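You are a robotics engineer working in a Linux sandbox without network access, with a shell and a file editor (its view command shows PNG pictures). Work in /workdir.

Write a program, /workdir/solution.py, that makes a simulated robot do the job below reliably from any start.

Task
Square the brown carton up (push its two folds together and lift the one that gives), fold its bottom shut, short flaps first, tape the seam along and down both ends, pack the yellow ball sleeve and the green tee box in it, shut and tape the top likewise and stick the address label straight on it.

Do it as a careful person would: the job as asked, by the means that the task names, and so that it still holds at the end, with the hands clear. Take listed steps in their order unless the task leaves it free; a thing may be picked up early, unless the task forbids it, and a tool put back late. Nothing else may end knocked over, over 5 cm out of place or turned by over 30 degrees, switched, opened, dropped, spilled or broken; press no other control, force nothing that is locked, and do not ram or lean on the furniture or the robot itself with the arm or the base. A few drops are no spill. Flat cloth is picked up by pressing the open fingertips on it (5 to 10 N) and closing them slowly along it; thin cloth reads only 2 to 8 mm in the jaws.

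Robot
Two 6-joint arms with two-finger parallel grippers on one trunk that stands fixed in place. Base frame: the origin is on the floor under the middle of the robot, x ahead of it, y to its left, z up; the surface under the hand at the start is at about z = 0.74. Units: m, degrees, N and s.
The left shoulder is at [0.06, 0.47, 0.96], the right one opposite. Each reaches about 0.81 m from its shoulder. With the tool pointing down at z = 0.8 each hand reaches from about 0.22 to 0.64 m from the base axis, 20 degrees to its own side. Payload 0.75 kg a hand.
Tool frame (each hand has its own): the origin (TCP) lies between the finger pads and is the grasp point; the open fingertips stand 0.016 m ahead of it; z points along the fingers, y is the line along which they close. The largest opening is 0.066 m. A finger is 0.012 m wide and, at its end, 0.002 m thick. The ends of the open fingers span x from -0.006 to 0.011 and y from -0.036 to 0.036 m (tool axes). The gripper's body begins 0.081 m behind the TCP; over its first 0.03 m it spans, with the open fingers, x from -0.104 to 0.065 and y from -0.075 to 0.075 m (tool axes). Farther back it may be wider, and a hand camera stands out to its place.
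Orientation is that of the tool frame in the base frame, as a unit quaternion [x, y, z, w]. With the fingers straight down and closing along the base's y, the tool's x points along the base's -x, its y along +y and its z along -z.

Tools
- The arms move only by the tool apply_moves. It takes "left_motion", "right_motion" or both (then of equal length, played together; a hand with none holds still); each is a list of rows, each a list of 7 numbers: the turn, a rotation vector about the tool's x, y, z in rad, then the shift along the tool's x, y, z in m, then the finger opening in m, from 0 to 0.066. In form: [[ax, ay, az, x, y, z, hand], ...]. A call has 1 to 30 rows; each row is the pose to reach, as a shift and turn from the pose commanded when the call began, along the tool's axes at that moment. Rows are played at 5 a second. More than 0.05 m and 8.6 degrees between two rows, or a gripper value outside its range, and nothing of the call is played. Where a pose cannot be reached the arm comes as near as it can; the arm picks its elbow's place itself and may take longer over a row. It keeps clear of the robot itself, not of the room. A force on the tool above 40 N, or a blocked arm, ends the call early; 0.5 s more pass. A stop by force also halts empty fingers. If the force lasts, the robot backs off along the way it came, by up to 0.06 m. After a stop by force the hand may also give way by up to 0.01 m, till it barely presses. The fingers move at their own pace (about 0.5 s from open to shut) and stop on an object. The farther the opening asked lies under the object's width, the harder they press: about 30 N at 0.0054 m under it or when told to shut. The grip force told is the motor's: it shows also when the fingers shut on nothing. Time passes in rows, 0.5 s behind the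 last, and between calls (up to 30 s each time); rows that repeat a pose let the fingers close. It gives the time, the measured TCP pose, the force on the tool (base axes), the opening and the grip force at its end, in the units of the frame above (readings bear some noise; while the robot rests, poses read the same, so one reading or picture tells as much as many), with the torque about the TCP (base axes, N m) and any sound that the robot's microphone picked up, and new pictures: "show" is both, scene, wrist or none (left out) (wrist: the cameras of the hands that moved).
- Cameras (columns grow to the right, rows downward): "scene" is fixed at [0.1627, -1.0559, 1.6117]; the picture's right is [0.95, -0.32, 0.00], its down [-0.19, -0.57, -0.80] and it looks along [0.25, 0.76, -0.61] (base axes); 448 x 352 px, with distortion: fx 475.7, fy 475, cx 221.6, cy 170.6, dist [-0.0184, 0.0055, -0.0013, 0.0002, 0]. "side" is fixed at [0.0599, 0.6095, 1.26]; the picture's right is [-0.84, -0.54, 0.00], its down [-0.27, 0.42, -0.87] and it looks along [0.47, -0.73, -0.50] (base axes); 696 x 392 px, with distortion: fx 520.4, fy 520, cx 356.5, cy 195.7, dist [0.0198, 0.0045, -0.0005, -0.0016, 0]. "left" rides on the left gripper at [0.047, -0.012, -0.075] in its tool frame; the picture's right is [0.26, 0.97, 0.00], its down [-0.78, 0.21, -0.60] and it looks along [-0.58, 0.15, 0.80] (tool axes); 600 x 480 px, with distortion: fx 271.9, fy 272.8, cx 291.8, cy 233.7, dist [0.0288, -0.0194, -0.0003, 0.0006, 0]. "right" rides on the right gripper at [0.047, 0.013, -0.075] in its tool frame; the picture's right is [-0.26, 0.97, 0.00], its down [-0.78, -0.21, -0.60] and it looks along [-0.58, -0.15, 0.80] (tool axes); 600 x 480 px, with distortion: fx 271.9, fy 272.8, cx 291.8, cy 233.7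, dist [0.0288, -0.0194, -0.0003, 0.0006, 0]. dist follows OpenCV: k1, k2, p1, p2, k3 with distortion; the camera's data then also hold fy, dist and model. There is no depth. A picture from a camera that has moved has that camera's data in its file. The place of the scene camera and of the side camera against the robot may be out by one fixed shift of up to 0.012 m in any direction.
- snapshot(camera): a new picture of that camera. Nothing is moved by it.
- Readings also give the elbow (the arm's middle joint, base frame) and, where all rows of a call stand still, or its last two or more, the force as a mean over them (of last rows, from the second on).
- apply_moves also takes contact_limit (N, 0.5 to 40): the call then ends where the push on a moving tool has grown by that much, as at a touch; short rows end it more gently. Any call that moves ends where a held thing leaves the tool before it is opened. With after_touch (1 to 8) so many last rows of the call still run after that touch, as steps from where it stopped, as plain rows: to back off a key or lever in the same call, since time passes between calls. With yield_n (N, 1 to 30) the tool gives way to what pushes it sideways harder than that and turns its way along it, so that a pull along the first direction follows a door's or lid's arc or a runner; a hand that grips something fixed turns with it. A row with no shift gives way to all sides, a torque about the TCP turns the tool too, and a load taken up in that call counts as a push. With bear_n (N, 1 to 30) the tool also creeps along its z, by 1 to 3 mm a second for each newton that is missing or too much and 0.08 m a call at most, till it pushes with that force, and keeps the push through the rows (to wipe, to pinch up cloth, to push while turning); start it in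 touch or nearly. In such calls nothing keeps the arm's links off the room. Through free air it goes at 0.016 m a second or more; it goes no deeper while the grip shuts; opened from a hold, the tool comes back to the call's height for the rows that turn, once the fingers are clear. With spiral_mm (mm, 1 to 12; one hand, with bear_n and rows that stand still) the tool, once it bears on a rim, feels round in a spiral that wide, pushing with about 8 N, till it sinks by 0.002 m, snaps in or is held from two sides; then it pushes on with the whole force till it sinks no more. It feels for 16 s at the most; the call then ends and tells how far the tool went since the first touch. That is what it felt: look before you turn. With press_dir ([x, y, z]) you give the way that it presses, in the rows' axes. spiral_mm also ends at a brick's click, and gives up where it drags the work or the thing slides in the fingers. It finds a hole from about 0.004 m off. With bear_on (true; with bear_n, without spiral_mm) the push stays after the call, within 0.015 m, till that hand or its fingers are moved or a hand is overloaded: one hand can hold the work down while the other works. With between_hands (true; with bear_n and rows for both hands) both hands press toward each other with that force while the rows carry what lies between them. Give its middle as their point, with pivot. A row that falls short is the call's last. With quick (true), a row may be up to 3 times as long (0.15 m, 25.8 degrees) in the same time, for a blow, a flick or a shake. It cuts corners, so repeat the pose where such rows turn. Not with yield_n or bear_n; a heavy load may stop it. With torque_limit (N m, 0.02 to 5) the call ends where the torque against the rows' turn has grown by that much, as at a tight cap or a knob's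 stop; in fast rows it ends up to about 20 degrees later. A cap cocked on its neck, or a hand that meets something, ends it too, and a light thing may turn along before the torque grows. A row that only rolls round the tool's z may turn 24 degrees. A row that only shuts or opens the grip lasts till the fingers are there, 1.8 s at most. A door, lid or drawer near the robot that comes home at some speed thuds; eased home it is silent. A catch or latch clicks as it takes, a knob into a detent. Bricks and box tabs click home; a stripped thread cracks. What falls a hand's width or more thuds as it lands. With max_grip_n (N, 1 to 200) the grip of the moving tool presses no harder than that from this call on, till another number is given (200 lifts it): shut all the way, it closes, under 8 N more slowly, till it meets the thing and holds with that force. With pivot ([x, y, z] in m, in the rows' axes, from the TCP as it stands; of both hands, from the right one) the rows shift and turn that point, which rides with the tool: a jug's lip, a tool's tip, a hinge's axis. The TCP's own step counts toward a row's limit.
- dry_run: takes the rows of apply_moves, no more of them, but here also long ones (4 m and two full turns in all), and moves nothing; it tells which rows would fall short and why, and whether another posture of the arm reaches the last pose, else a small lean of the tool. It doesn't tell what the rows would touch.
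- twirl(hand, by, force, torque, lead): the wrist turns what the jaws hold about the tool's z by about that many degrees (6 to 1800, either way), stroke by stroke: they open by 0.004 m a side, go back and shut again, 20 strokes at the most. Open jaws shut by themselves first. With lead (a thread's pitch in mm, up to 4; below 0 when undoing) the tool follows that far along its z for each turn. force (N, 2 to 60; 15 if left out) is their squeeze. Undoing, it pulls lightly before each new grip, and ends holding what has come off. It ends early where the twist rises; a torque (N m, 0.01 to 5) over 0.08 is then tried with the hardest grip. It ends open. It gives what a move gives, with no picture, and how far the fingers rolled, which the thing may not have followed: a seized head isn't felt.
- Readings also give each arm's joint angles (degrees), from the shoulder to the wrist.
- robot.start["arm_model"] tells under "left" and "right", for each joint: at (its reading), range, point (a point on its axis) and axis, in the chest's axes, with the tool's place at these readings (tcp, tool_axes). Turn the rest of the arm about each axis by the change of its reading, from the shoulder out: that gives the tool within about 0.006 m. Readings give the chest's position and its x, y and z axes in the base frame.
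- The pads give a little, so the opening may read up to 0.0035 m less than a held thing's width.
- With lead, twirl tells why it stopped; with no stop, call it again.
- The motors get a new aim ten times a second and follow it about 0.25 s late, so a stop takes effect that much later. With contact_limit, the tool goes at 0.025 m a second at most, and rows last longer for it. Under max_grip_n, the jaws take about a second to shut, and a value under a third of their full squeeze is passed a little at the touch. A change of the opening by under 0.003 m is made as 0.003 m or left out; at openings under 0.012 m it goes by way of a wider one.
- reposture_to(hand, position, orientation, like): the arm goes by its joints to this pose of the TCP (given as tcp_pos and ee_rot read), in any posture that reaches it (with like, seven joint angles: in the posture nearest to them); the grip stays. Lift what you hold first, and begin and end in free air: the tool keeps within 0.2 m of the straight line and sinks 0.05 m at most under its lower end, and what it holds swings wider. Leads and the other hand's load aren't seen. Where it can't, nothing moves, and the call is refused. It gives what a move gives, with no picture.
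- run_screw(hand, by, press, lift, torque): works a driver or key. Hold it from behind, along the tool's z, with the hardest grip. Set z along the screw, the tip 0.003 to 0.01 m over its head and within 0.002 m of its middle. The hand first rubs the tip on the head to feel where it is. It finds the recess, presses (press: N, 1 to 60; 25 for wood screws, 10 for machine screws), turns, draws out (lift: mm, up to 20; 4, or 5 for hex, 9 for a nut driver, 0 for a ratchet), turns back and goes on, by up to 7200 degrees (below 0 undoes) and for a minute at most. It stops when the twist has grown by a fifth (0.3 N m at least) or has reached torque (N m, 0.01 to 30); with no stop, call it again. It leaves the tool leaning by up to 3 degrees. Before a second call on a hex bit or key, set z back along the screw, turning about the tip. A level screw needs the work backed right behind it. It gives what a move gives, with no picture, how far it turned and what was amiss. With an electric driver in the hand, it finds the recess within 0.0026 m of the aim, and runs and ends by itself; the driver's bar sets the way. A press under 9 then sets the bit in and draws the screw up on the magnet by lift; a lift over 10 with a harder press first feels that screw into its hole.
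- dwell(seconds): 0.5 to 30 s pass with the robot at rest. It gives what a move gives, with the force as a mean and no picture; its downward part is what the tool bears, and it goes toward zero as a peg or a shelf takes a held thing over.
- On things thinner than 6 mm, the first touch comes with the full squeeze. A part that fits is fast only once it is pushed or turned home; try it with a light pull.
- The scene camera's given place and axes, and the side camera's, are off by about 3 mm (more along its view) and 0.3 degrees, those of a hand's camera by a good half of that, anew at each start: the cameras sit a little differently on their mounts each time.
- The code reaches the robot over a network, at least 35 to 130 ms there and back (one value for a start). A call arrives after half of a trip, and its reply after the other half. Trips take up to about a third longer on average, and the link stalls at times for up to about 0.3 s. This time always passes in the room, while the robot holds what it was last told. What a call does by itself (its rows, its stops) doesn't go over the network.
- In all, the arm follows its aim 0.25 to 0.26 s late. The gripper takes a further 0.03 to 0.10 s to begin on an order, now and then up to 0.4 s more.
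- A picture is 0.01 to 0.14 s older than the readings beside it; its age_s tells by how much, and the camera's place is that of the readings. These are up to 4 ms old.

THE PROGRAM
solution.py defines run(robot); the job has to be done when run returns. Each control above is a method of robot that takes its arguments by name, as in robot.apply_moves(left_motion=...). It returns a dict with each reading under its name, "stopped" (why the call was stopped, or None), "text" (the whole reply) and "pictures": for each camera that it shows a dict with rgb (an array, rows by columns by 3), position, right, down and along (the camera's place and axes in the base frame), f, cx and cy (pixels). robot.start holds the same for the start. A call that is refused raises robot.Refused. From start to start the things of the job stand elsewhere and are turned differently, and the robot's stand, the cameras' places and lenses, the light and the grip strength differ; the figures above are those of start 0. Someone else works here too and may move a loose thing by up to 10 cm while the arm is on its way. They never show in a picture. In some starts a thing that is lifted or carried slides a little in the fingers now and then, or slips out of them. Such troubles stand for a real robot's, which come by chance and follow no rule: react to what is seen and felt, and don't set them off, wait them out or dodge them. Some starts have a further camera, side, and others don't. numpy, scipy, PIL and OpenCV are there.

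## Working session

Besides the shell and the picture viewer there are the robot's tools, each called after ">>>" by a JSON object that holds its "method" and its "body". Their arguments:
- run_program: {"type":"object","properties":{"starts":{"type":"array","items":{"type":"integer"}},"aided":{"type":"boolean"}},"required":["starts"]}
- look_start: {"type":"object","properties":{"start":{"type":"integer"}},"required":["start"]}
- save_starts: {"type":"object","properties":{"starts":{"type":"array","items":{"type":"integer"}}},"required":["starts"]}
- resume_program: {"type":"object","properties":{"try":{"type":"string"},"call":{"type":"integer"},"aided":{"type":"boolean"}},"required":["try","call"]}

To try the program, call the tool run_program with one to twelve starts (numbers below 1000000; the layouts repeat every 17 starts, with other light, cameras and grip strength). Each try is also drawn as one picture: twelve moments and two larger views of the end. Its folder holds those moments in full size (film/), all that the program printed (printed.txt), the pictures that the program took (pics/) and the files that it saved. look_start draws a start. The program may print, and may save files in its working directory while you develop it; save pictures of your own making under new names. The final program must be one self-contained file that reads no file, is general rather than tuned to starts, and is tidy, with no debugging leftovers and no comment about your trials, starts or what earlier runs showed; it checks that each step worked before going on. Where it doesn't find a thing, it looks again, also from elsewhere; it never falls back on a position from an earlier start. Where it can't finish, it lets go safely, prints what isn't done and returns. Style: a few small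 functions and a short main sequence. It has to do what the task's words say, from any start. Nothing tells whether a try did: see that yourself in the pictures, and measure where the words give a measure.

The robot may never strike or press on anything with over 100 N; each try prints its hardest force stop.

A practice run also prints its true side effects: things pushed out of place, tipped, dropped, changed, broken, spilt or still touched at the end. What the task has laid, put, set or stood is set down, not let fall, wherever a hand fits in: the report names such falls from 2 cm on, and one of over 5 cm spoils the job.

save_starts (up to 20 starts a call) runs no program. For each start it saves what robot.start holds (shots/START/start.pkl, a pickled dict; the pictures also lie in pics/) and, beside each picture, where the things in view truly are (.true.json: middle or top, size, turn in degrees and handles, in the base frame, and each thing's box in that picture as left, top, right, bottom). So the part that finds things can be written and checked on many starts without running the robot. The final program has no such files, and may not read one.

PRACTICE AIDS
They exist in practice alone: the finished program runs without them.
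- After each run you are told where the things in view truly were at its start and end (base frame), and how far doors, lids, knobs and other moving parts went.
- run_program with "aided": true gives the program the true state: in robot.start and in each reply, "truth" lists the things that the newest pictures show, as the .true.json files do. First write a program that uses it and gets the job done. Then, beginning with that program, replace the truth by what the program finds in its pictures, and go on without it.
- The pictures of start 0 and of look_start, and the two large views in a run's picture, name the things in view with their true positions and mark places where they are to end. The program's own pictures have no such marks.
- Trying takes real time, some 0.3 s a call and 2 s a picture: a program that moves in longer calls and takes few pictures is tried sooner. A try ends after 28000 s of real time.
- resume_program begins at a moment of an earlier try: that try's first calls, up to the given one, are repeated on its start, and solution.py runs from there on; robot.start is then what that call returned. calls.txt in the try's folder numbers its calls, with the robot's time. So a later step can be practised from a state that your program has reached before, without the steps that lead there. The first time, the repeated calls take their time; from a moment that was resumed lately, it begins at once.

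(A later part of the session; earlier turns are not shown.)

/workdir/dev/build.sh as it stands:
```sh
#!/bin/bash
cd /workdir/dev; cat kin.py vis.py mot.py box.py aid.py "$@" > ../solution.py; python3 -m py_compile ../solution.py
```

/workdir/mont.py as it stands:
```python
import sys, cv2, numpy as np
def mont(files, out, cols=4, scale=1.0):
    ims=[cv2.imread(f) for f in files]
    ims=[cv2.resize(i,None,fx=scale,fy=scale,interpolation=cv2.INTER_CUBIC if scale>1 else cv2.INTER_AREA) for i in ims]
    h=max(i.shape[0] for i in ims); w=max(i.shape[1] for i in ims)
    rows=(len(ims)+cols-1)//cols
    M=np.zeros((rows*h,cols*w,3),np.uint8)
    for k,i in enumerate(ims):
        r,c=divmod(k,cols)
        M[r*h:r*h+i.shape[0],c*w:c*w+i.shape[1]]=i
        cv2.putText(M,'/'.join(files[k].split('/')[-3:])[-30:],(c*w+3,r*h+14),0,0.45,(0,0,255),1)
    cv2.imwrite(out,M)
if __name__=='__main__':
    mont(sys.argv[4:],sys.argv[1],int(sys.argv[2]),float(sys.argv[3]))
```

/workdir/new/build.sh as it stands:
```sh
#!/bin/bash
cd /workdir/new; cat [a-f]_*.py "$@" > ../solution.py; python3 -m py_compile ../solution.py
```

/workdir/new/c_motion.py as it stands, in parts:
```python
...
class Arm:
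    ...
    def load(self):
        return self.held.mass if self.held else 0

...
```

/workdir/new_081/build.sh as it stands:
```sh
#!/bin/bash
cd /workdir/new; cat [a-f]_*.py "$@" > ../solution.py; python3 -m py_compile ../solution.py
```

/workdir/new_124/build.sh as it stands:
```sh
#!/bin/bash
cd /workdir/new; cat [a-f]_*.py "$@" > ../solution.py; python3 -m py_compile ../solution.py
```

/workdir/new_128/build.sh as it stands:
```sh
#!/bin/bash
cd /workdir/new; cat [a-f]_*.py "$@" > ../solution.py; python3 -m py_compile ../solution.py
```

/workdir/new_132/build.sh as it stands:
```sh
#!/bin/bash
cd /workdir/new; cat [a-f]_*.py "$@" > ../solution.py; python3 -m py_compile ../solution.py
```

```bash
cd /workdir; ./sm.sh 134 | cut -c1-170
```

```text
--- 134_start121
== 2 park ball sleeve #109 t=183 cpu=82
 #114 see park/pick ball sleeve 0.4 0.99 d=89 [-1 -1 1] [0 0 0] [359 199] -76 err [-6 -1 0] 0 tilt 0
== 28 put_back tape gun #915 t=1208 cpu=172
 #926 shows tape_strip/taped 0.91
== 32 put_back tape gun #1056 t=1382 cpu=198
 #1067 shows tape_strip/taped 0.93
== 37 lay carton #1093 t=1431 cpu=201
 #1141 see label_carton label 0.93 d=4 [-1 0 0] [1 0 1] [370 -56] -87 err [-5 0 2] 0 tilt 0 err [-7 -2 2] 0 w90 b - - 90 90 t 95 90 90 90
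DONE #1141 t=1481 cpu=205
end w90 b - - - 90 t 95 90 90 90
--- 134_start122
== 4 square carton #166 t=265 cpu=99
 #184 see square/slide carton 1.0 d=49 [0 0 0] [1 0 0] [500 -215] 104 sk 2 err [1 0 0] 0 w2
 #200 see square/slide carton 1.0 d=44 [0 0 -1] [0 0 0] [460 -154] 99 sk 2 err [1 0 0] 0 w2
== 9 shut_long carton #411 t=589 cpu=123
 #439 press l shut_long/press_flaps [0 0 10] [ 1. -3. 6.]
== 37 lay carton #1145 t=1564 cpu=211
 #1187 see label_carton label 0.98 d=3 [0 0 0] [0 0 1] [374 -40] -90 err [2 -2 2] -1 tilt 0 err [1 -1 0] 0 w90 t 94 90 90 90
DONE #1187 t=1609 cpu=214
end w90 t 94 90 90 90
--- 134_start123
== 9 shut_long carton #386 t=541 cpu=114
 #420 press l shut_long/press_flaps [0 0 12] [-1. -1. 6.]
== 15 tape_strip tape gun #576 t=766 cpu=144
 #582 see tape_strip/take_gun tape gun 0.92 d=4 [0 0 0] [0 0 0] [570 -555] 3 err [11 1 0] 1 tilt 0
== 20 pack ball sleeve #697 t=924 cpu=155
 #730 see fill/pack ball sleeve 0.92 d=12 [0 0 -1] [0 0 0] [414 77] 175 err [9 5 2] -4 tilt 0 err [6 1 2] 0 w90 b 90 90 90 90
== 37 lay carton #1143 t=1492 cpu=208
 #1156 see label_carton/lay label 0.72 0.15 0.2 0.3 0.55 0.68 0.72 0.75 0.59 0.31 0.2 0.16 0.89 d=8 [-1 0 0] [0 0 0] [374 -40] -93 err [7 -2 5] -4 tilt 31 err [6 3 2] 0 w
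 #1184 see label_carton label 0.99 d=6 [0 0 0] [-1 0 1] [375 -44] -86 err [7 -1 2] -1 tilt 0 err [6 2 2] 0 w90 b - - - 90 t 93 90 90 90
DONE #1184 t=1535 cpu=212
end w90 b - - - 90 t 93 90 90 90
--- 134_start124
== 4 square carton #151 t=241 cpu=89
 #209 see square/slide carton 0.78 0.78 d=40 [0 0 1] [0 0 0] [374 -229] 94 sk 2 err [-3 -1 0] 0 w2
 #234 see square/slide carton 0.77 0.77 d=36 [0 2 0] [0 -2 1] [375 -230] 95 sk 2 err [-4 -1 0] 0 w2
 #340 see square carton 0.84 d=62 [2 1 0] [-2 1 -1] [366 -206] 84 sk 81 err [-3 -1 0] -1 w81 t 4 0 0 -1
== 28 put_back tape gun #978 t=1330 cpu=207
 #995 shows tape_strip/taped 0.11
Beginning a step anew, as the tape has gaps.
== 38 lay carton #1259 t=1694 cpu=248
 #1302 see label_carton label 0.89 d=5 [0 0 0] [0 0 1] [329 -146] -89 err [-2 -2 2] 0 tilt 0 err [-4 -2 2] 0 w90 t 91 90 90 90
DONE #1302 t=1740 cpu=251
end w90 t 91 90 90 90
--- 134_start125
== 3 park tee box #128 t=210 cpu=84
 l park/pick cost 1.86 (-0.5 45 180 0.02) [ 33 52 65 47 62 -107]
== 4 square carton #154 t=247 cpu=91
 #170 see square/slide carton 0.95 d=75 [-1 0 -1] [0 0 -1] [397 -233] 57 sk 2 err [-3 0 0] 0 w2
 #211 see square/slide carton 0.99 d=64 [1 1 0] [0 0 0] [372 -203] 77 sk 2 err [-4 -2 0] 0 w2
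== 9 shut_long carton #422 t=578 cpu=118
 #453 press l shut_long/press_flaps [0 0 9] [-0. -1. 4.]
== 15 tape_strip tape gun #606 t=800 cpu=151
 #620 STOP tape_strip/roll_up stopped in row 1 (right hand): the held thing left the tool; the commanded pose is now the measured one
Beginning a step anew, as a move ended early (stopped in row 1 (right hand): the held thing left the tool; the commanded pose is now the measured one).
 #628 see tape/look tape gun 0.05 0.99 d=203 [0 0 0] [0 0 0] [595 -371] 78 err [-5 -1 0] 0 tilt 0
== 25 shut_long carton #933 t=1221 cpu=176
 #957 press l shut_long/press_flaps [0 0 9] [-0. 1. 5.]
== 37 lay carton #1227 t=1594 cpu=213
 #1271 see label_carton label 0.98 d=4 [1 0 0] [0 1 0] [348 -101] -88 err [-3 -4 2] 1 tilt 0 err [-5 -1 2] 0 w90 t 93 90 90 90
DONE #1271 t=1640 cpu=217
end w90 t 93 90 90 90
--- 134_start126
== 2 park ball sleeve #109 t=187 cpu=73
 #114 see park/pick ball sleeve 0.49 0.99 d=92 [0 0 1] [0 0 0] [291 55] -83 err [-3 -2 0] 0 tilt 0
== 28 put_back tape gun #879 t=1194 cpu=156
 #896 shows tape_strip/taped 0.11
Beginning a step anew, as the tape has gaps.
== 38 lay carton #1119 t=1508 cpu=189
 #1167 see label_carton label 1.0 d=4 [0 0 0] [1 0 1] [370 -40] -88 err [-3 -4 2] 0 tilt 0 err [-4 -1 2] 0 w90 t 92 90 90 90
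DONE #1167 t=1560 cpu=193
end w90 t 92 90 90 90
--- 134_start127
== 2 park ball sleeve #109 t=182 cpu=87
 #120 STOP park/put_down stopped in row 5 (left hand): the held thing left the tool; the commanded pose is now the measured one
Beginning a step anew, as a move ended early (stopped in row 5 (left hand): the held thing left the tool; the commanded pose is now the measured one).
 #133 see clear_bench/look ball sleeve 0.48 1.0 d=128 [0 1 0] [0 -1 0] [492 343] 1 err [2 2 0] 1 tilt 0
== 11 tape_strip tape gun #432 t=576 cpu=123
 #448 STOP upend/travel stopped in row 8 (right hand): the held thing left the tool; the commanded pose is now the measured one
Beginning a step anew, as a move ended early (stopped in row 8 (right hand): the held thing left the tool; the commanded pose is now the measured one).
 #456 see tape/look tape gun 0.51 0.99 d=341 [0 0 0] [0 0 0] [589 -317] 118
== 15 tape_strip tape gun #633 t=814 cpu=150
 #645 STOP tape_strip/take_gun stopped in row 11 (right hand): the held thing left the tool; the commanded pose is now the measured one
Beginning a step anew, as a move ended early (stopped in row 11 (right hand): the held thing left the tool; the commanded pose is now the measured one).
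== 16 put_back tape gun #687 t=889 cpu=153
 #688 STOP put_down/travel stopped in row 19 (right hand): the held thing left the tool; the commanded pose is now the measured one
Beginning a step anew, as a move ended early (stopped in row 19 (right hand): the held thing left the tool; the commanded pose is now the measured one).
 #696 see tape_strip/look tape gun 0.23 0.54 0.57 0.21 0.94 d=374 [0 0 0] [0 0 0] [561 -529] 118
 r put_back/lead cost 3.32 (0 -1 1) [-13 48 57 -1 76 50]
 #746 see put_back/look tape gun 0.53 0.5 0.98 d=113 [0 0 0] [0 0 0] [468 -483] 34
== 25 shut_long carton #1011 t=1262 cpu=183
 #1038 press l shut_long/press_flaps [0 0 9] [ 1. -2. 4.]
== 28 put_back tape gun #1075 t=1351 cpu=187
 #1076 STOP put_down/travel stopped in row 18 (right hand): the held thing left the tool; the commanded pose is now the measured one
Beginning a step anew, as a move ended early (stopped in row 18 (right hand): the held thing left the tool; the commanded pose is now the measured one).
 #1084 see tape_strip/look tape gun 0.03 0.52 0.51 0.43 0.95 d=357 [1 0 0] [0 0 0] [565 -519] 106 err [0 1 -2] 2 tilt 90
 r put_back/lead cost 2.14 (0 -1 1) [-13 45 63 -1 73 63]
 #1136 see put_back/look tape gun 0.54 0.39 0.98 d=123 [0 0 0] [0 0 -1] [470 -488] 21 err [2 3 0] 1 tilt 0
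== 37 lay carton #1386 t=1702 cpu=230
 #1429 see label_carton label 1.0 d=5 [0 0 0] [0 1 0] [374 -41] -87 err [2 0 2] 0 tilt 0 err [0 1 2] 0 w90 b - - 90 90 t 91 90 90 90
DONE #1429 t=1746 cpu=233
end w90 b - - 90 90 t 91 90 90 90
--- 134_start128
== 9 shut_long carton #390 t=560 cpu=108
 #417 press l shut_long/press_flaps [0 0 10] [ 0. -0. 5.]
== 11 tape_strip tape gun #422 t=601 cpu=110
 #453 move/play heard: thud
 #453 STOP tape_strip/roll_along stopped in row 6 (right hand): the held thing left the tool; the commanded pose is now the measured one
Beginning a step anew, as a move ended early (stopped in row 6 (right hand): the held thing left the tool; the commanded pose is now the measured one).
 #461 see tape/look tape gun 0.0 0.95 d=323 [0 0 0] [1 0 1] [454 -451] 73
== 16 put_back tape gun #668 t=931 cpu=143
 #669 STOP put_down/travel stopped in row 11 (right hand): the held thing left the tool; the commanded pose is now the measured one
Beginning a step anew, as a move ended early (stopped in row 11 (right hand): the held thing left the tool; the commanded pose is now the measured one).
 #677 see tape_strip/look tape gun 0.0 0.58 0.58 0.38 0.94 d=319 [0 0 0] [0 0 0] [552 -281] 116
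 r put_back/lead cost 2.13 (0 -1 1) [13 44 64 -1 72 80]
 #728 see put_back/look tape gun 0.46 0.15 0.97 d=122 [0 0 0] [0 0 0] [471 -492] 35
== 25 shut_long carton #993 t=1320 cpu=173
 #1018 press l shut_long/press_flaps [0 0 14] [ 1. -2. 5.]
 #1021 press l shut_long/press_flaps [0 0 12] [ 2. -4. 7.]
Beginning a step anew, as the flaps do not lie flat.
== 37 lay carton #1323 t=1750 cpu=216
 #1367 see label_carton label 0.98 d=5 [0 0 0] [0 0 0] [327 -43] -91 err [1 -3 2] 0 tilt 0 err [-1 0 1] 0 w90 t 94 90 90 90
DONE #1367 t=1797 cpu=219
end w90 t 94 90 90 90
--- 134_start133
== 25 shut_long carton #820 t=1090 cpu=167
 #847 press l shut_long/press_flaps [0 0 10] [ 0. -1. 5.]
== 37 lay carton #1105 t=1459 cpu=205
 #1143 see label_carton label 0.99 d=6 [0 0 0] [0 0 1] [371 -46] -87 err [3 -6 2] -1 tilt 0 err [1 -4 2] 0 w90 t 94 90 90 90
DONE #1143 t=1501 cpu=208
end w90 t 94 90 90 90
--- 134_start134
== 4 square carton #153 t=250 cpu=91
 #169 see square/slide carton 0.98 d=65 [0 0 0] [-1 0 0] [490 -279] 104 sk 2 err [5 -1 0] 0 w2
== 5 stand_up carton #293 t=422 cpu=106
 r stand_up/carry cost 2.07 (22 -35 1) [ 77 9 147 -130 55 83]
== 37 lay carton #1170 t=1594 cpu=207
 #1211 see label_carton label 0.99 d=4 [0 0 0] [-1 0 0] [417 -42] -91 err [5 -1 2] 0 tilt 0 err [4 1 2] -1 w90 b - - - 90 t 94 90 90 90
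DONE #1211 t=1638 cpu=210
end w90 b - - - 90 t 94 90 90 90
--- 134_start135
== 2 park ball sleeve #109 t=184 cpu=81
 #114 see park/pick ball sleeve 0.21 1.0 d=54 [0 1 1] [0 0 0] [371 128] -120 err [4 3 0] 0 tilt 0
== 4 square carton #175 t=263 cpu=94
 #191 see square/slide carton 1.0 d=43 [-1 0 0] [0 0 1] [426 -317] 127 sk 2 err [4 1 0] 0 w2
== 9 shut_long carton #449 t=606 cpu=123
 #482 press l shut_long/press_flaps [0 0 12] [ 0. -2. 4.]
== 21 pack tee box #800 t=1038 cpu=164
 l pack/pick cost 2.24 (1 20 180) [ 34 47 63 -12 55 42]
== 25 shut_long carton #918 t=1187 cpu=174
 #943 press l shut_long/press_flaps [0 0 11] [ 2. -1. 5.]
== 37 lay carton #1206 t=1556 cpu=212
 #1246 see label_carton label 1.0 d=5 [0 0 1] [0 0 0] [361 -39] 95 err [3 3 2] 1 tilt 0 err [2 2 2] 0 w90 t 90 90 90 90
DONE #1246 t=1598 cpu=215
end w90 t 90 90 90 90
--- 134_start136
== 4 square carton #151 t=247 cpu=87
 l slide/drag cost 1.61 (0.14 0.03 30 -45) [ 61 56 49 -12 47 19]
 #193 see square/slide carton 0.88 d=55 [0 1 0] [0 0 0] [374 -153] 89 sk 2 err [4 1 0] 0 w2
== 12 put_back tape gun #469 t=661 cpu=118
 #470 STOP put_down/travel stopped in row 10 (right hand): the held thing left the tool; the commanded pose is now the measured one
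Beginning a step anew, as a move ended early (stopped in row 10 (right hand): the held thing left the tool; the commanded pose is now the measured one).
 #478 see tape_strip/look tape gun 0.05 0.43 0.42 0.37 0.95 d=317 [0 0 0] [0 0 0] [586 -317] 86
 #491 LOST lead/strayed tape gun [0.0, 0.0, 0.0, 0.0] le si err [4 3 -2] 1 tilt 90
 r put_back/lead cost 2.14 (0 -1 1) [ 10 42 68 -5 71 102]
 #513 see lead/strayed tape gun 0.66 0.63 0.64 0.66 d=2 [0 0 0] [0 -1 0] [505 -474] 44 err [4 5 -2] 0 tilt 90
 #526 see put_back/look tape gun 0.45 0.44 0.99 d=116 [0 0 0] [0 0 -1] [525 -478] 18
== 16 put_back tape gun #690 t=923 cpu=152
 #707 shows tape_strip/taped 0.11
Beginning a step anew, as the tape has gaps.
== 17 put_back tape gun #748 t=1004 cpu=155
 #749 STOP put_down/travel stopped in row 24 (right hand): the held thing left the tool; the commanded pose is now the measured one
Beginning a step anew, as a move ended early (stopped in row 24 (right hand): the held thing left the tool; the commanded pose is now the measured one).
 #755 see tape_strip/look tape gun 0.05 0.99 d=298 [0 0 0] [1 0 0] [596 -510] 86 err [4 2 0] 1 tilt 0
== 22 pack tee box #898 t=1177 cpu=167
 #931 see fill/pack tee box 0.97 d=4 [1 0 0] [0 0 0] [405 6] 4 err [4 1 3] 4 tilt 6 err [4 2 2] 1 w90 b 90 90 90 90
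== 38 lay carton #1318 t=1718 cpu=215
 #1362 see label_carton label 0.99 d=4 [0 0 0] [0 0 1] [361 -56] -90 err [5 0 2] 0 tilt 0 err [4 2 2] 0 w90 b - - - 90 t 94 90 90 90
DONE #1362 t=1765 cpu=218
end w90 b - - - 90 t 94 90 90 90
```

```bash
cd /workdir; for d in runs/134_*; do echo $d $(stat -c %y $d/film.png | cut -c12-19); done; for s in 124 126 136; do echo "--- $s"; grep -n -B14 "tape has gaps" runs/134_start$s/log.txt | cut -c1-200; done
```

```text
runs/134_start121 00:00:00
runs/134_start122 00:00:00
runs/134_start123 00:00:00
runs/134_start124 00:00:00
runs/134_start125 00:00:00
runs/134_start126 00:00:00
runs/134_start127 00:00:00
runs/134_start128 00:00:00
runs/134_start133 00:00:00
runs/134_start134 00:00:00
runs/134_start135 00:00:00
runs/134_start136 00:00:00
--- 124
201-== 26 tape its top #946 t=1275 cpu=205
202-== 27 tape_strip tape gun #947 t=1276 cpu=205
203-  #954 see tape_strip/take_gun tape gun 0.99 sc ri si d=2 [0 0 0] [0 0 -0] [514 -585] -7  err [-4 -3 0] -1 tilt 0
204-  r tape_strip/take_gun cost -0.18 (18 0) [-17  10 106  -5  62  -9]
205-  #958 grasp r tape_strip/take_gun w=21.8 f=21
206-  #960 press l tape/tape_strip [0 0 0] [ 2. -2.  9.]
207-  r tape_strip/upend cost 0.95 ([450 -416 1045]) [  16  -20  128  -36   22 -139]
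208-  #967 see tape_strip/roll_up carton 0.88 0.83 sc le si d=7 [1 -1 1] [0 0 0] [361 -137] 90 sk 89  err [-4 1 2] -0 w90 b 90 - - 90 t 91 90 90 90 err [-6 0 0] dir 0 -3 grip [-56 -17 -2] [ 0.58 -0.02
209-  #973 press r tape_strip/roll_along [0 0 0] [-0. -1.  6.]
210-  #975 move/play heard: snap
211-== 28 put_back tape gun #978 t=1330 cpu=207
212-  r put_back/put_down cost 0.25 () [-17  10 116   2  34 -14]
213-  #990 shows tape_strip/taped 1.00
214-  #995 shows tape_strip/taped 0.11
215:Beginning a step anew, as the tape has gaps.
--- 126
177-== 26 tape its top #847 t=1138 cpu=154
178-== 27 tape_strip tape gun #848 t=1140 cpu=154
179-  #855 see tape_strip/take_gun tape gun 0.99 ri le si d=4 [0 0 0] [0 -1 -0] [484 -467] 26  err [-2 0 0] 0 tilt 0
180-  r tape_strip/take_gun cost -0.65 (34 0) [-10   5 112   4  62 -36]
181-  #859 grasp r tape_strip/take_gun w=21.9 f=23
182-  #861 press l tape/tape_strip [0 0 -0] [ 2. -4.  6.]
183-  r tape_strip/upend cost 0.89 ([498 -361 1045]) [  20   -8  117  -36   26 -131]
184-  #868 see tape_strip/roll_up carton 0.96 0.97 sc le si d=5 [-0 0 -1] [0 0 0] [414 -37] 90 sk 89  err [-3 1 2] 0 w90 t 92 90 90 90 err [-4 -2 -2] dir -1 -2 grip [-56 -16 -1] [ 0.62 -0.   -0.78]
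185-  #874 press r tape_strip/roll_along [0 0 -1] [-0.  0.  5.]
186-  #876 move/play heard: snap
187-== 28 put_back tape gun #879 t=1194 cpu=156
188-  r put_back/put_down cost 0.18 () [-18   3 131  55  28 -86]
189-  #891 shows tape_strip/taped 1.00
190-  #896 shows tape_strip/taped 0.11
191:Beginning a step anew, as the tape has gaps.
--- 136
133-  #658 press l hold_shut/press_flaps [0 0 1] [ 0.  2. 18.]
134-== 15 tape_strip tape gun #659 t=870 cpu=150
135-  #666 see tape_strip/take_gun tape gun 0.96 sc ri le si d=3 [0 0 0] [0 -0 -0] [532 -487] 2  err [6 3 0] 1 tilt 0
136-  r tape_strip/take_gun cost -0.36 (18 0) [ -4  10 105  -5  66  -8]
137-  #670 grasp r tape_strip/take_gun w=21.8 f=22
138-  #672 press l tape/tape_strip [0 0 1] [ 0. -0. 18.]
139-  r tape_strip/upend cost 0.75 ([556 -379 1045]) [  17    1  107  -37   26 -141]
140-  #679 see tape_strip/roll_up carton 0.91 0.95 sc le si d=2 [1 -0 1] [0 0 0] [401 -55] 89 sk 90  err [4 2 0] -1 w90 b 90 91 90 90 err [4 1 -0] dir -1 -1 grip [-59 -19 -5] [ 0.61 -0.   -0.79]
141-  #685 press r tape_strip/roll_along [0 0 0] [1. 1. 6.]
142-  #687 move/play heard: snap
143-== 16 put_back tape gun #690 t=923 cpu=152
144-  r put_back/put_down cost 0.09 () [ -4  11 116  -2  37  -8]
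145-  #702 shows tape_strip/taped 1.00
146-  #707 shows tape_strip/taped 0.11
147:Beginning a step anew, as the tape has gaps.
```

```bash
cd /workdir; ls runs/134_start124/pics | grep -E "^0?99[0-9]|^10[45]" | grep png | tr '\n' ' '; echo; ls runs/134_start126/pics | grep -E "^0?89" | grep png | tr '\n' ' '; echo; ls runs/134_start136/pics | grep -E "^0?70" | grep png| tr '\n' ' '; echo; sed -n 966,978p runs/134_start124/calls.txt | cut -c1-200; for d in runs/134_*; do grep -A1 "see tape_strip/roll_up" $d/log.txt | grep -o "^  #[0-9]*" | tr -d ' #' | paste - - | awk '{printf "%d ", $2-$1}'; echo $d; done
```

```text
1042_scene.png 1043_right.png 1044_left.png 1045_side.png 1056_scene.png 1057_left.png 1058_side.png 998_scene.png 999_left.png 
893_right.png 894_left.png 895_side.png 
700_side.png 
966 1304.9 s snapshot
967 1305.0 s snapshot
968 1307.8 s apply_moves
969 1309.2 s apply_moves
970 1313.4 s apply_moves
971 1315.4 s apply_moves
972 1317.0 s apply_moves
973 1318.1 s apply_moves
974 1321.9 s apply_moves
975 1324.9 s apply_moves
976 1326.9 s apply_moves
977 1328.5 s apply_moves
978 1329.6 s dwell
7 6 6 6 runs/134_start121
7 6 6 6 runs/134_start122
7 7 7 6 runs/134_start123
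7 6 6 7 7 runs/134_start124
7 7 7 7 runs/134_start125
6 6 6 6 7 runs/134_start126
6 6 6 6 runs/134_start127
6 6 6 6 6 runs/134_start128
6 6 6 7 runs/134_start133
6 7 6 6 runs/134_start134
7 6 7 7 runs/134_start135
7 6 7 7 8 runs/134_start136
```

```bash
cd /workdir; ls runs/134_start124/pics | grep -E "^9[89]" | grep png | tr '\n' ' '; ls runs/134_start126/pics | grep -E "^8[89]" | grep png | tr '\n' ' '; ls runs/134_start136/pics | grep -E "^(69|70)" | grep png| tr '\n' ' '
```

```text
985_scene.png 986_right.png 987_side.png 998_scene.png 999_left.png 893_right.png 894_left.png 895_side.png 697_scene.png 698_right.png 699_left.png 700_side.png 
```

```bash
cd /workdir; python3 mont.py v/a.png 3 0.8 runs/134_start124/pics/986_right.png runs/134_start126/pics/893_right.png runs/134_start136/pics/698_right.png
```

```text
(no output)
```

View /workdir/v/a.png

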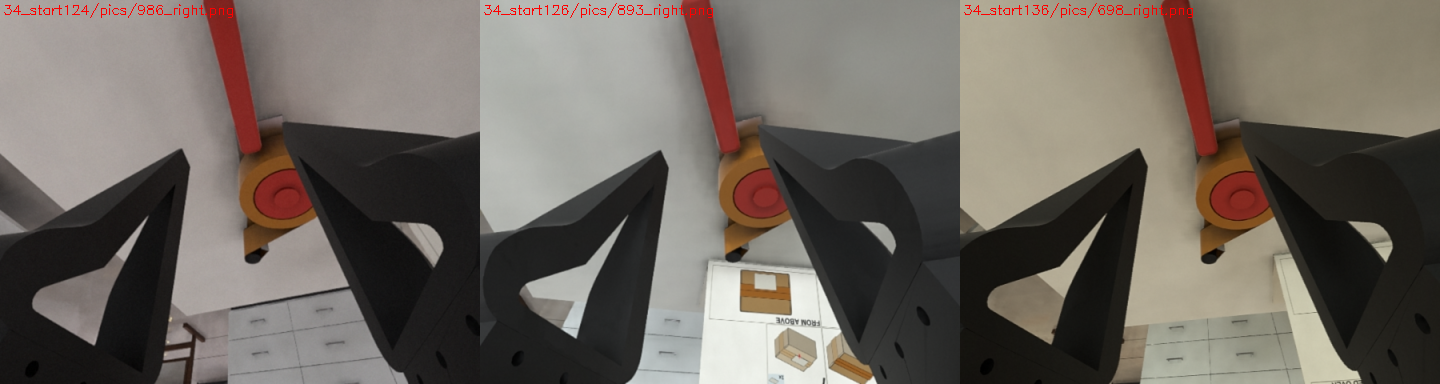

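```bash
cd /workdir; python3 - <<'EOF'
from PIL import Image
import json, numpy as np
out=Image.new('RGB',(1500,500))
for i,(f,p) in enumerate([('runs/134_start124/pics/985_scene',[0.365,-0.24,0.82]),('runs/134_start124/pics/998_scene',[0.365,-0.24,0.82]),('runs/134_start136/pics/697_scene',[0.4,-0.16,0.82])]):
    c=json.load(open(f+'.json')); d=np.array(p)-c['position']
    u=c['cx']+c['f']*(d@c['right'])/(d@c['along']); v=c['cy']+c['f']*(d@c['down'])/(d@c['along'])
    out.paste(Image.open(f+'.png').crop((int(u-55),int(v-70),int(u+55),int(v+40))).resize((500,500),Image.BICUBIC),(500*i,0))
out.save('v/a.png')
EOF
```

```text
(no output)
```

View /workdir/v/a.png

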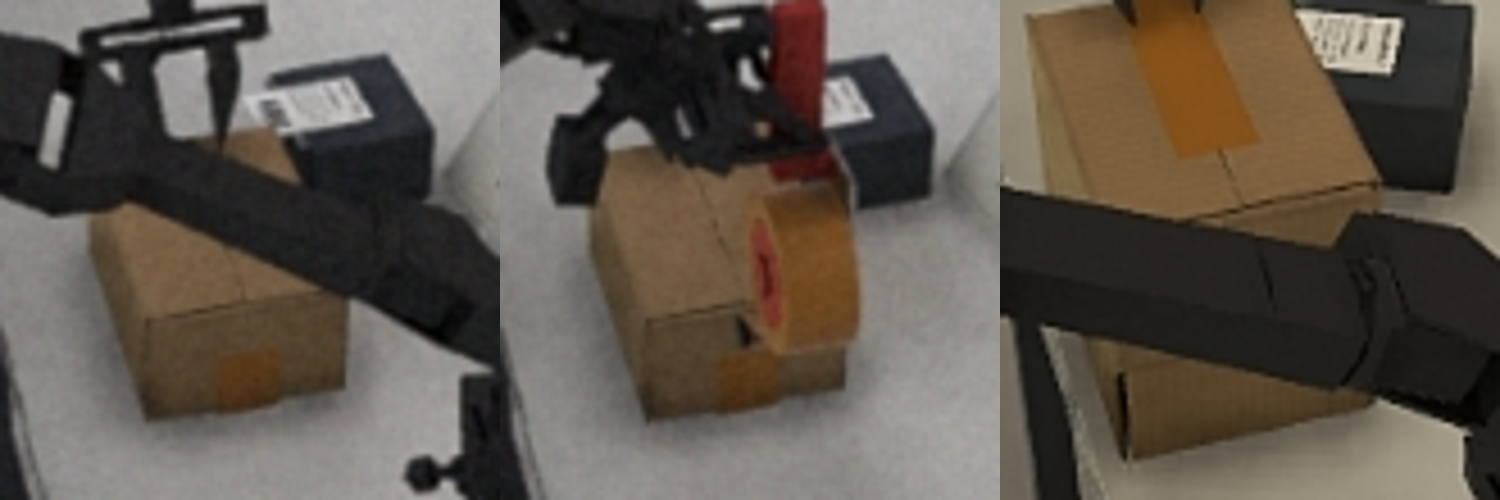

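```bash
cd /workdir/new; sed -n '/def redder/,$p' c_motion.py; grep -n "def heard" -A4 c_motion.py; sed -n 697,708p ../runs/134_start136/calls.txt; grep -n "shows" ../runs/134_start*/log.txt | awk '{print $NF}' | sort | uniq -c
```

```text
    def redder(self, points, beside):
        """The share of the points that the cameras show redder than the points beside them."""
        votes = np.zeros(len(points))
        for view in self.views(points):
            free = view.sees(points, self.boxes()) & view.sees(beside)
            votes += free * np.clip(np.subtract(*sample(view.tint[..., 0], view.project([points, beside]))) - 0.06, -0.06, 0.06)
        return np.mean(votes > 0)
278:    def heard(self, sound):
279-        return any(line.startswith("heard") and sound in line for line in self.last["text"].splitlines())
280-
281-    def rows(self, paths, grip):
282-        """Plans for paths of equal length, with their steps split to the size that a row may have."""
697 939.4 s reposture_to
698 940.5 s dwell
699 940.6 s snapshot
700 940.7 s snapshot
701 940.8 s snapshot
702 940.9 s snapshot
703 942.1 s dwell
704 942.2 s snapshot
705 942.3 s snapshot
706 942.4 s snapshot
707 942.5 s snapshot
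708 943.6 s apply_moves
     27 0.00
      2 0.02
      1 0.09
      3 0.11
      1 0.15
      2 0.24
      1 0.28
      1 0.35
      1 0.41
      1 0.91
      1 0.93
     97 1.00
```

```bash
cd /workdir; ls runs/134_start124/pics | grep -E "^10[0-3][0-9]_" | grep png | tr '\n' ' '; echo; ls runs/134_start126/pics | grep -E "^9[0-4][0-9]_" | grep png | tr '\n' ' '; echo; ls runs/134_start136/pics | grep -E "^7[0-4][0-9]_" | grep png| tr '\n' ' '
```

```text
1000_side.png 1020_scene.png 1021_right.png 1022_left.png 1023_side.png 1025_scene.png 1026_right.png 1027_left.png 1028_side.png 1033_scene.png 1034_right.png 1035_left.png 1036_side.png 
906_scene.png 907_left.png 908_side.png 928_scene.png 929_right.png 930_left.png 931_side.png 933_scene.png 934_right.png 935_left.png 936_side.png 941_scene.png 942_right.png 943_left.png 944_side.png 949_right.png 
700_side.png 711_scene.png 712_left.png 713_side.png 733_scene.png 734_right.png 735_left.png 736_side.png 738_scene.png 739_right.png 740_left.png 741_side.png 746_right.png 747_left.png 748_side.png 
```

```bash
cd /workdir; python3 - <<'EOF'
from PIL import Image
import json, numpy as np
out=Image.new('RGB',(1500,500))
for i,(f,p) in enumerate([('runs/134_start124/pics/1025_scene',[0.365,-0.24,0.82]),('runs/134_start126/pics/933_scene',[0.414,-0.14,0.82]),('runs/134_start136/pics/738_scene',[0.4,-0.16,0.82])]):
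    c=json.load(open(f+'.json')); d=np.array(p)-c['position']
    u=c['cx']+c['f']*(d@c['right'])/(d@c['along']); v=c['cy']+c['f']*(d@c['down'])/(d@c['along'])
    out.paste(Image.open(f+'.png').crop((int(u-55),int(v-70),int(u+55),int(v+40))).resize((500,500),Image.BICUBIC),(500*i,0))
out.save('v/a.png')
EOF
```

```text
(no output)
```

View /workdir/v/a.png

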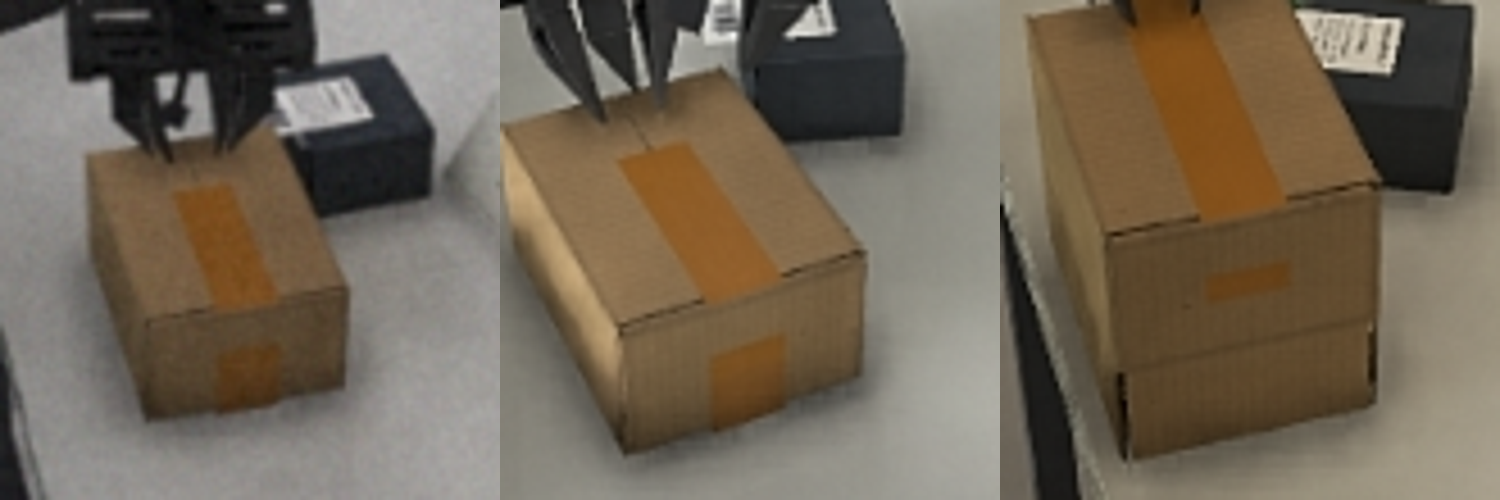

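```bash
cd /workdir; rm -rf new_134; cp -r new new_134; cd new; ./build.sh; cd ..; cp solution.py final_a.py; wc -l solution.py; grep -n "truth\|open(\|pickle\|harness" solution.py; sed -n 1,40p solution.py; df -h /workdir | tail -1
```

```text
2299 solution.py
"""Set up a flat carton, pack it, tape it and label it, with two arms and their cameras.

Lengths are in metres and angles in degrees, but joint angles and rotation vectors are in radians.
A pose is a 4 x 4 matrix in the base frame. A box is a pair of a pose and three half sizes.
"""
import copy
from contextlib import contextmanager, suppress
from functools import partial
from itertools import combinations, product

import cv2
import numpy as np
from scipy.spatial.transform import Rotation

X, Y, Z = np.eye(3)
TABLE = 0.74
RANDOM = np.random.default_rng(0)


class Failed(Exception):
    """A step that did not work out."""


@contextmanager
def supposing(owner, **changes):
    """Plan for a while as if these attributes had other values."""
    before = {name: getattr(owner, name) for name in changes}
    vars(owner).update(changes)
    yield
    vars(owner).update(before)


# ---------------------------------------------------------------- geometry

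def unit(v):
    return np.asarray(v, float) / np.linalg.norm(v, axis=-1, keepdims=True)


def turned(rotation_vector):
    return cv2.Rodrigues(np.asarray(rotation_vector, float))[0]
/dev/vda        252G  6.3G   75G   8% /
```

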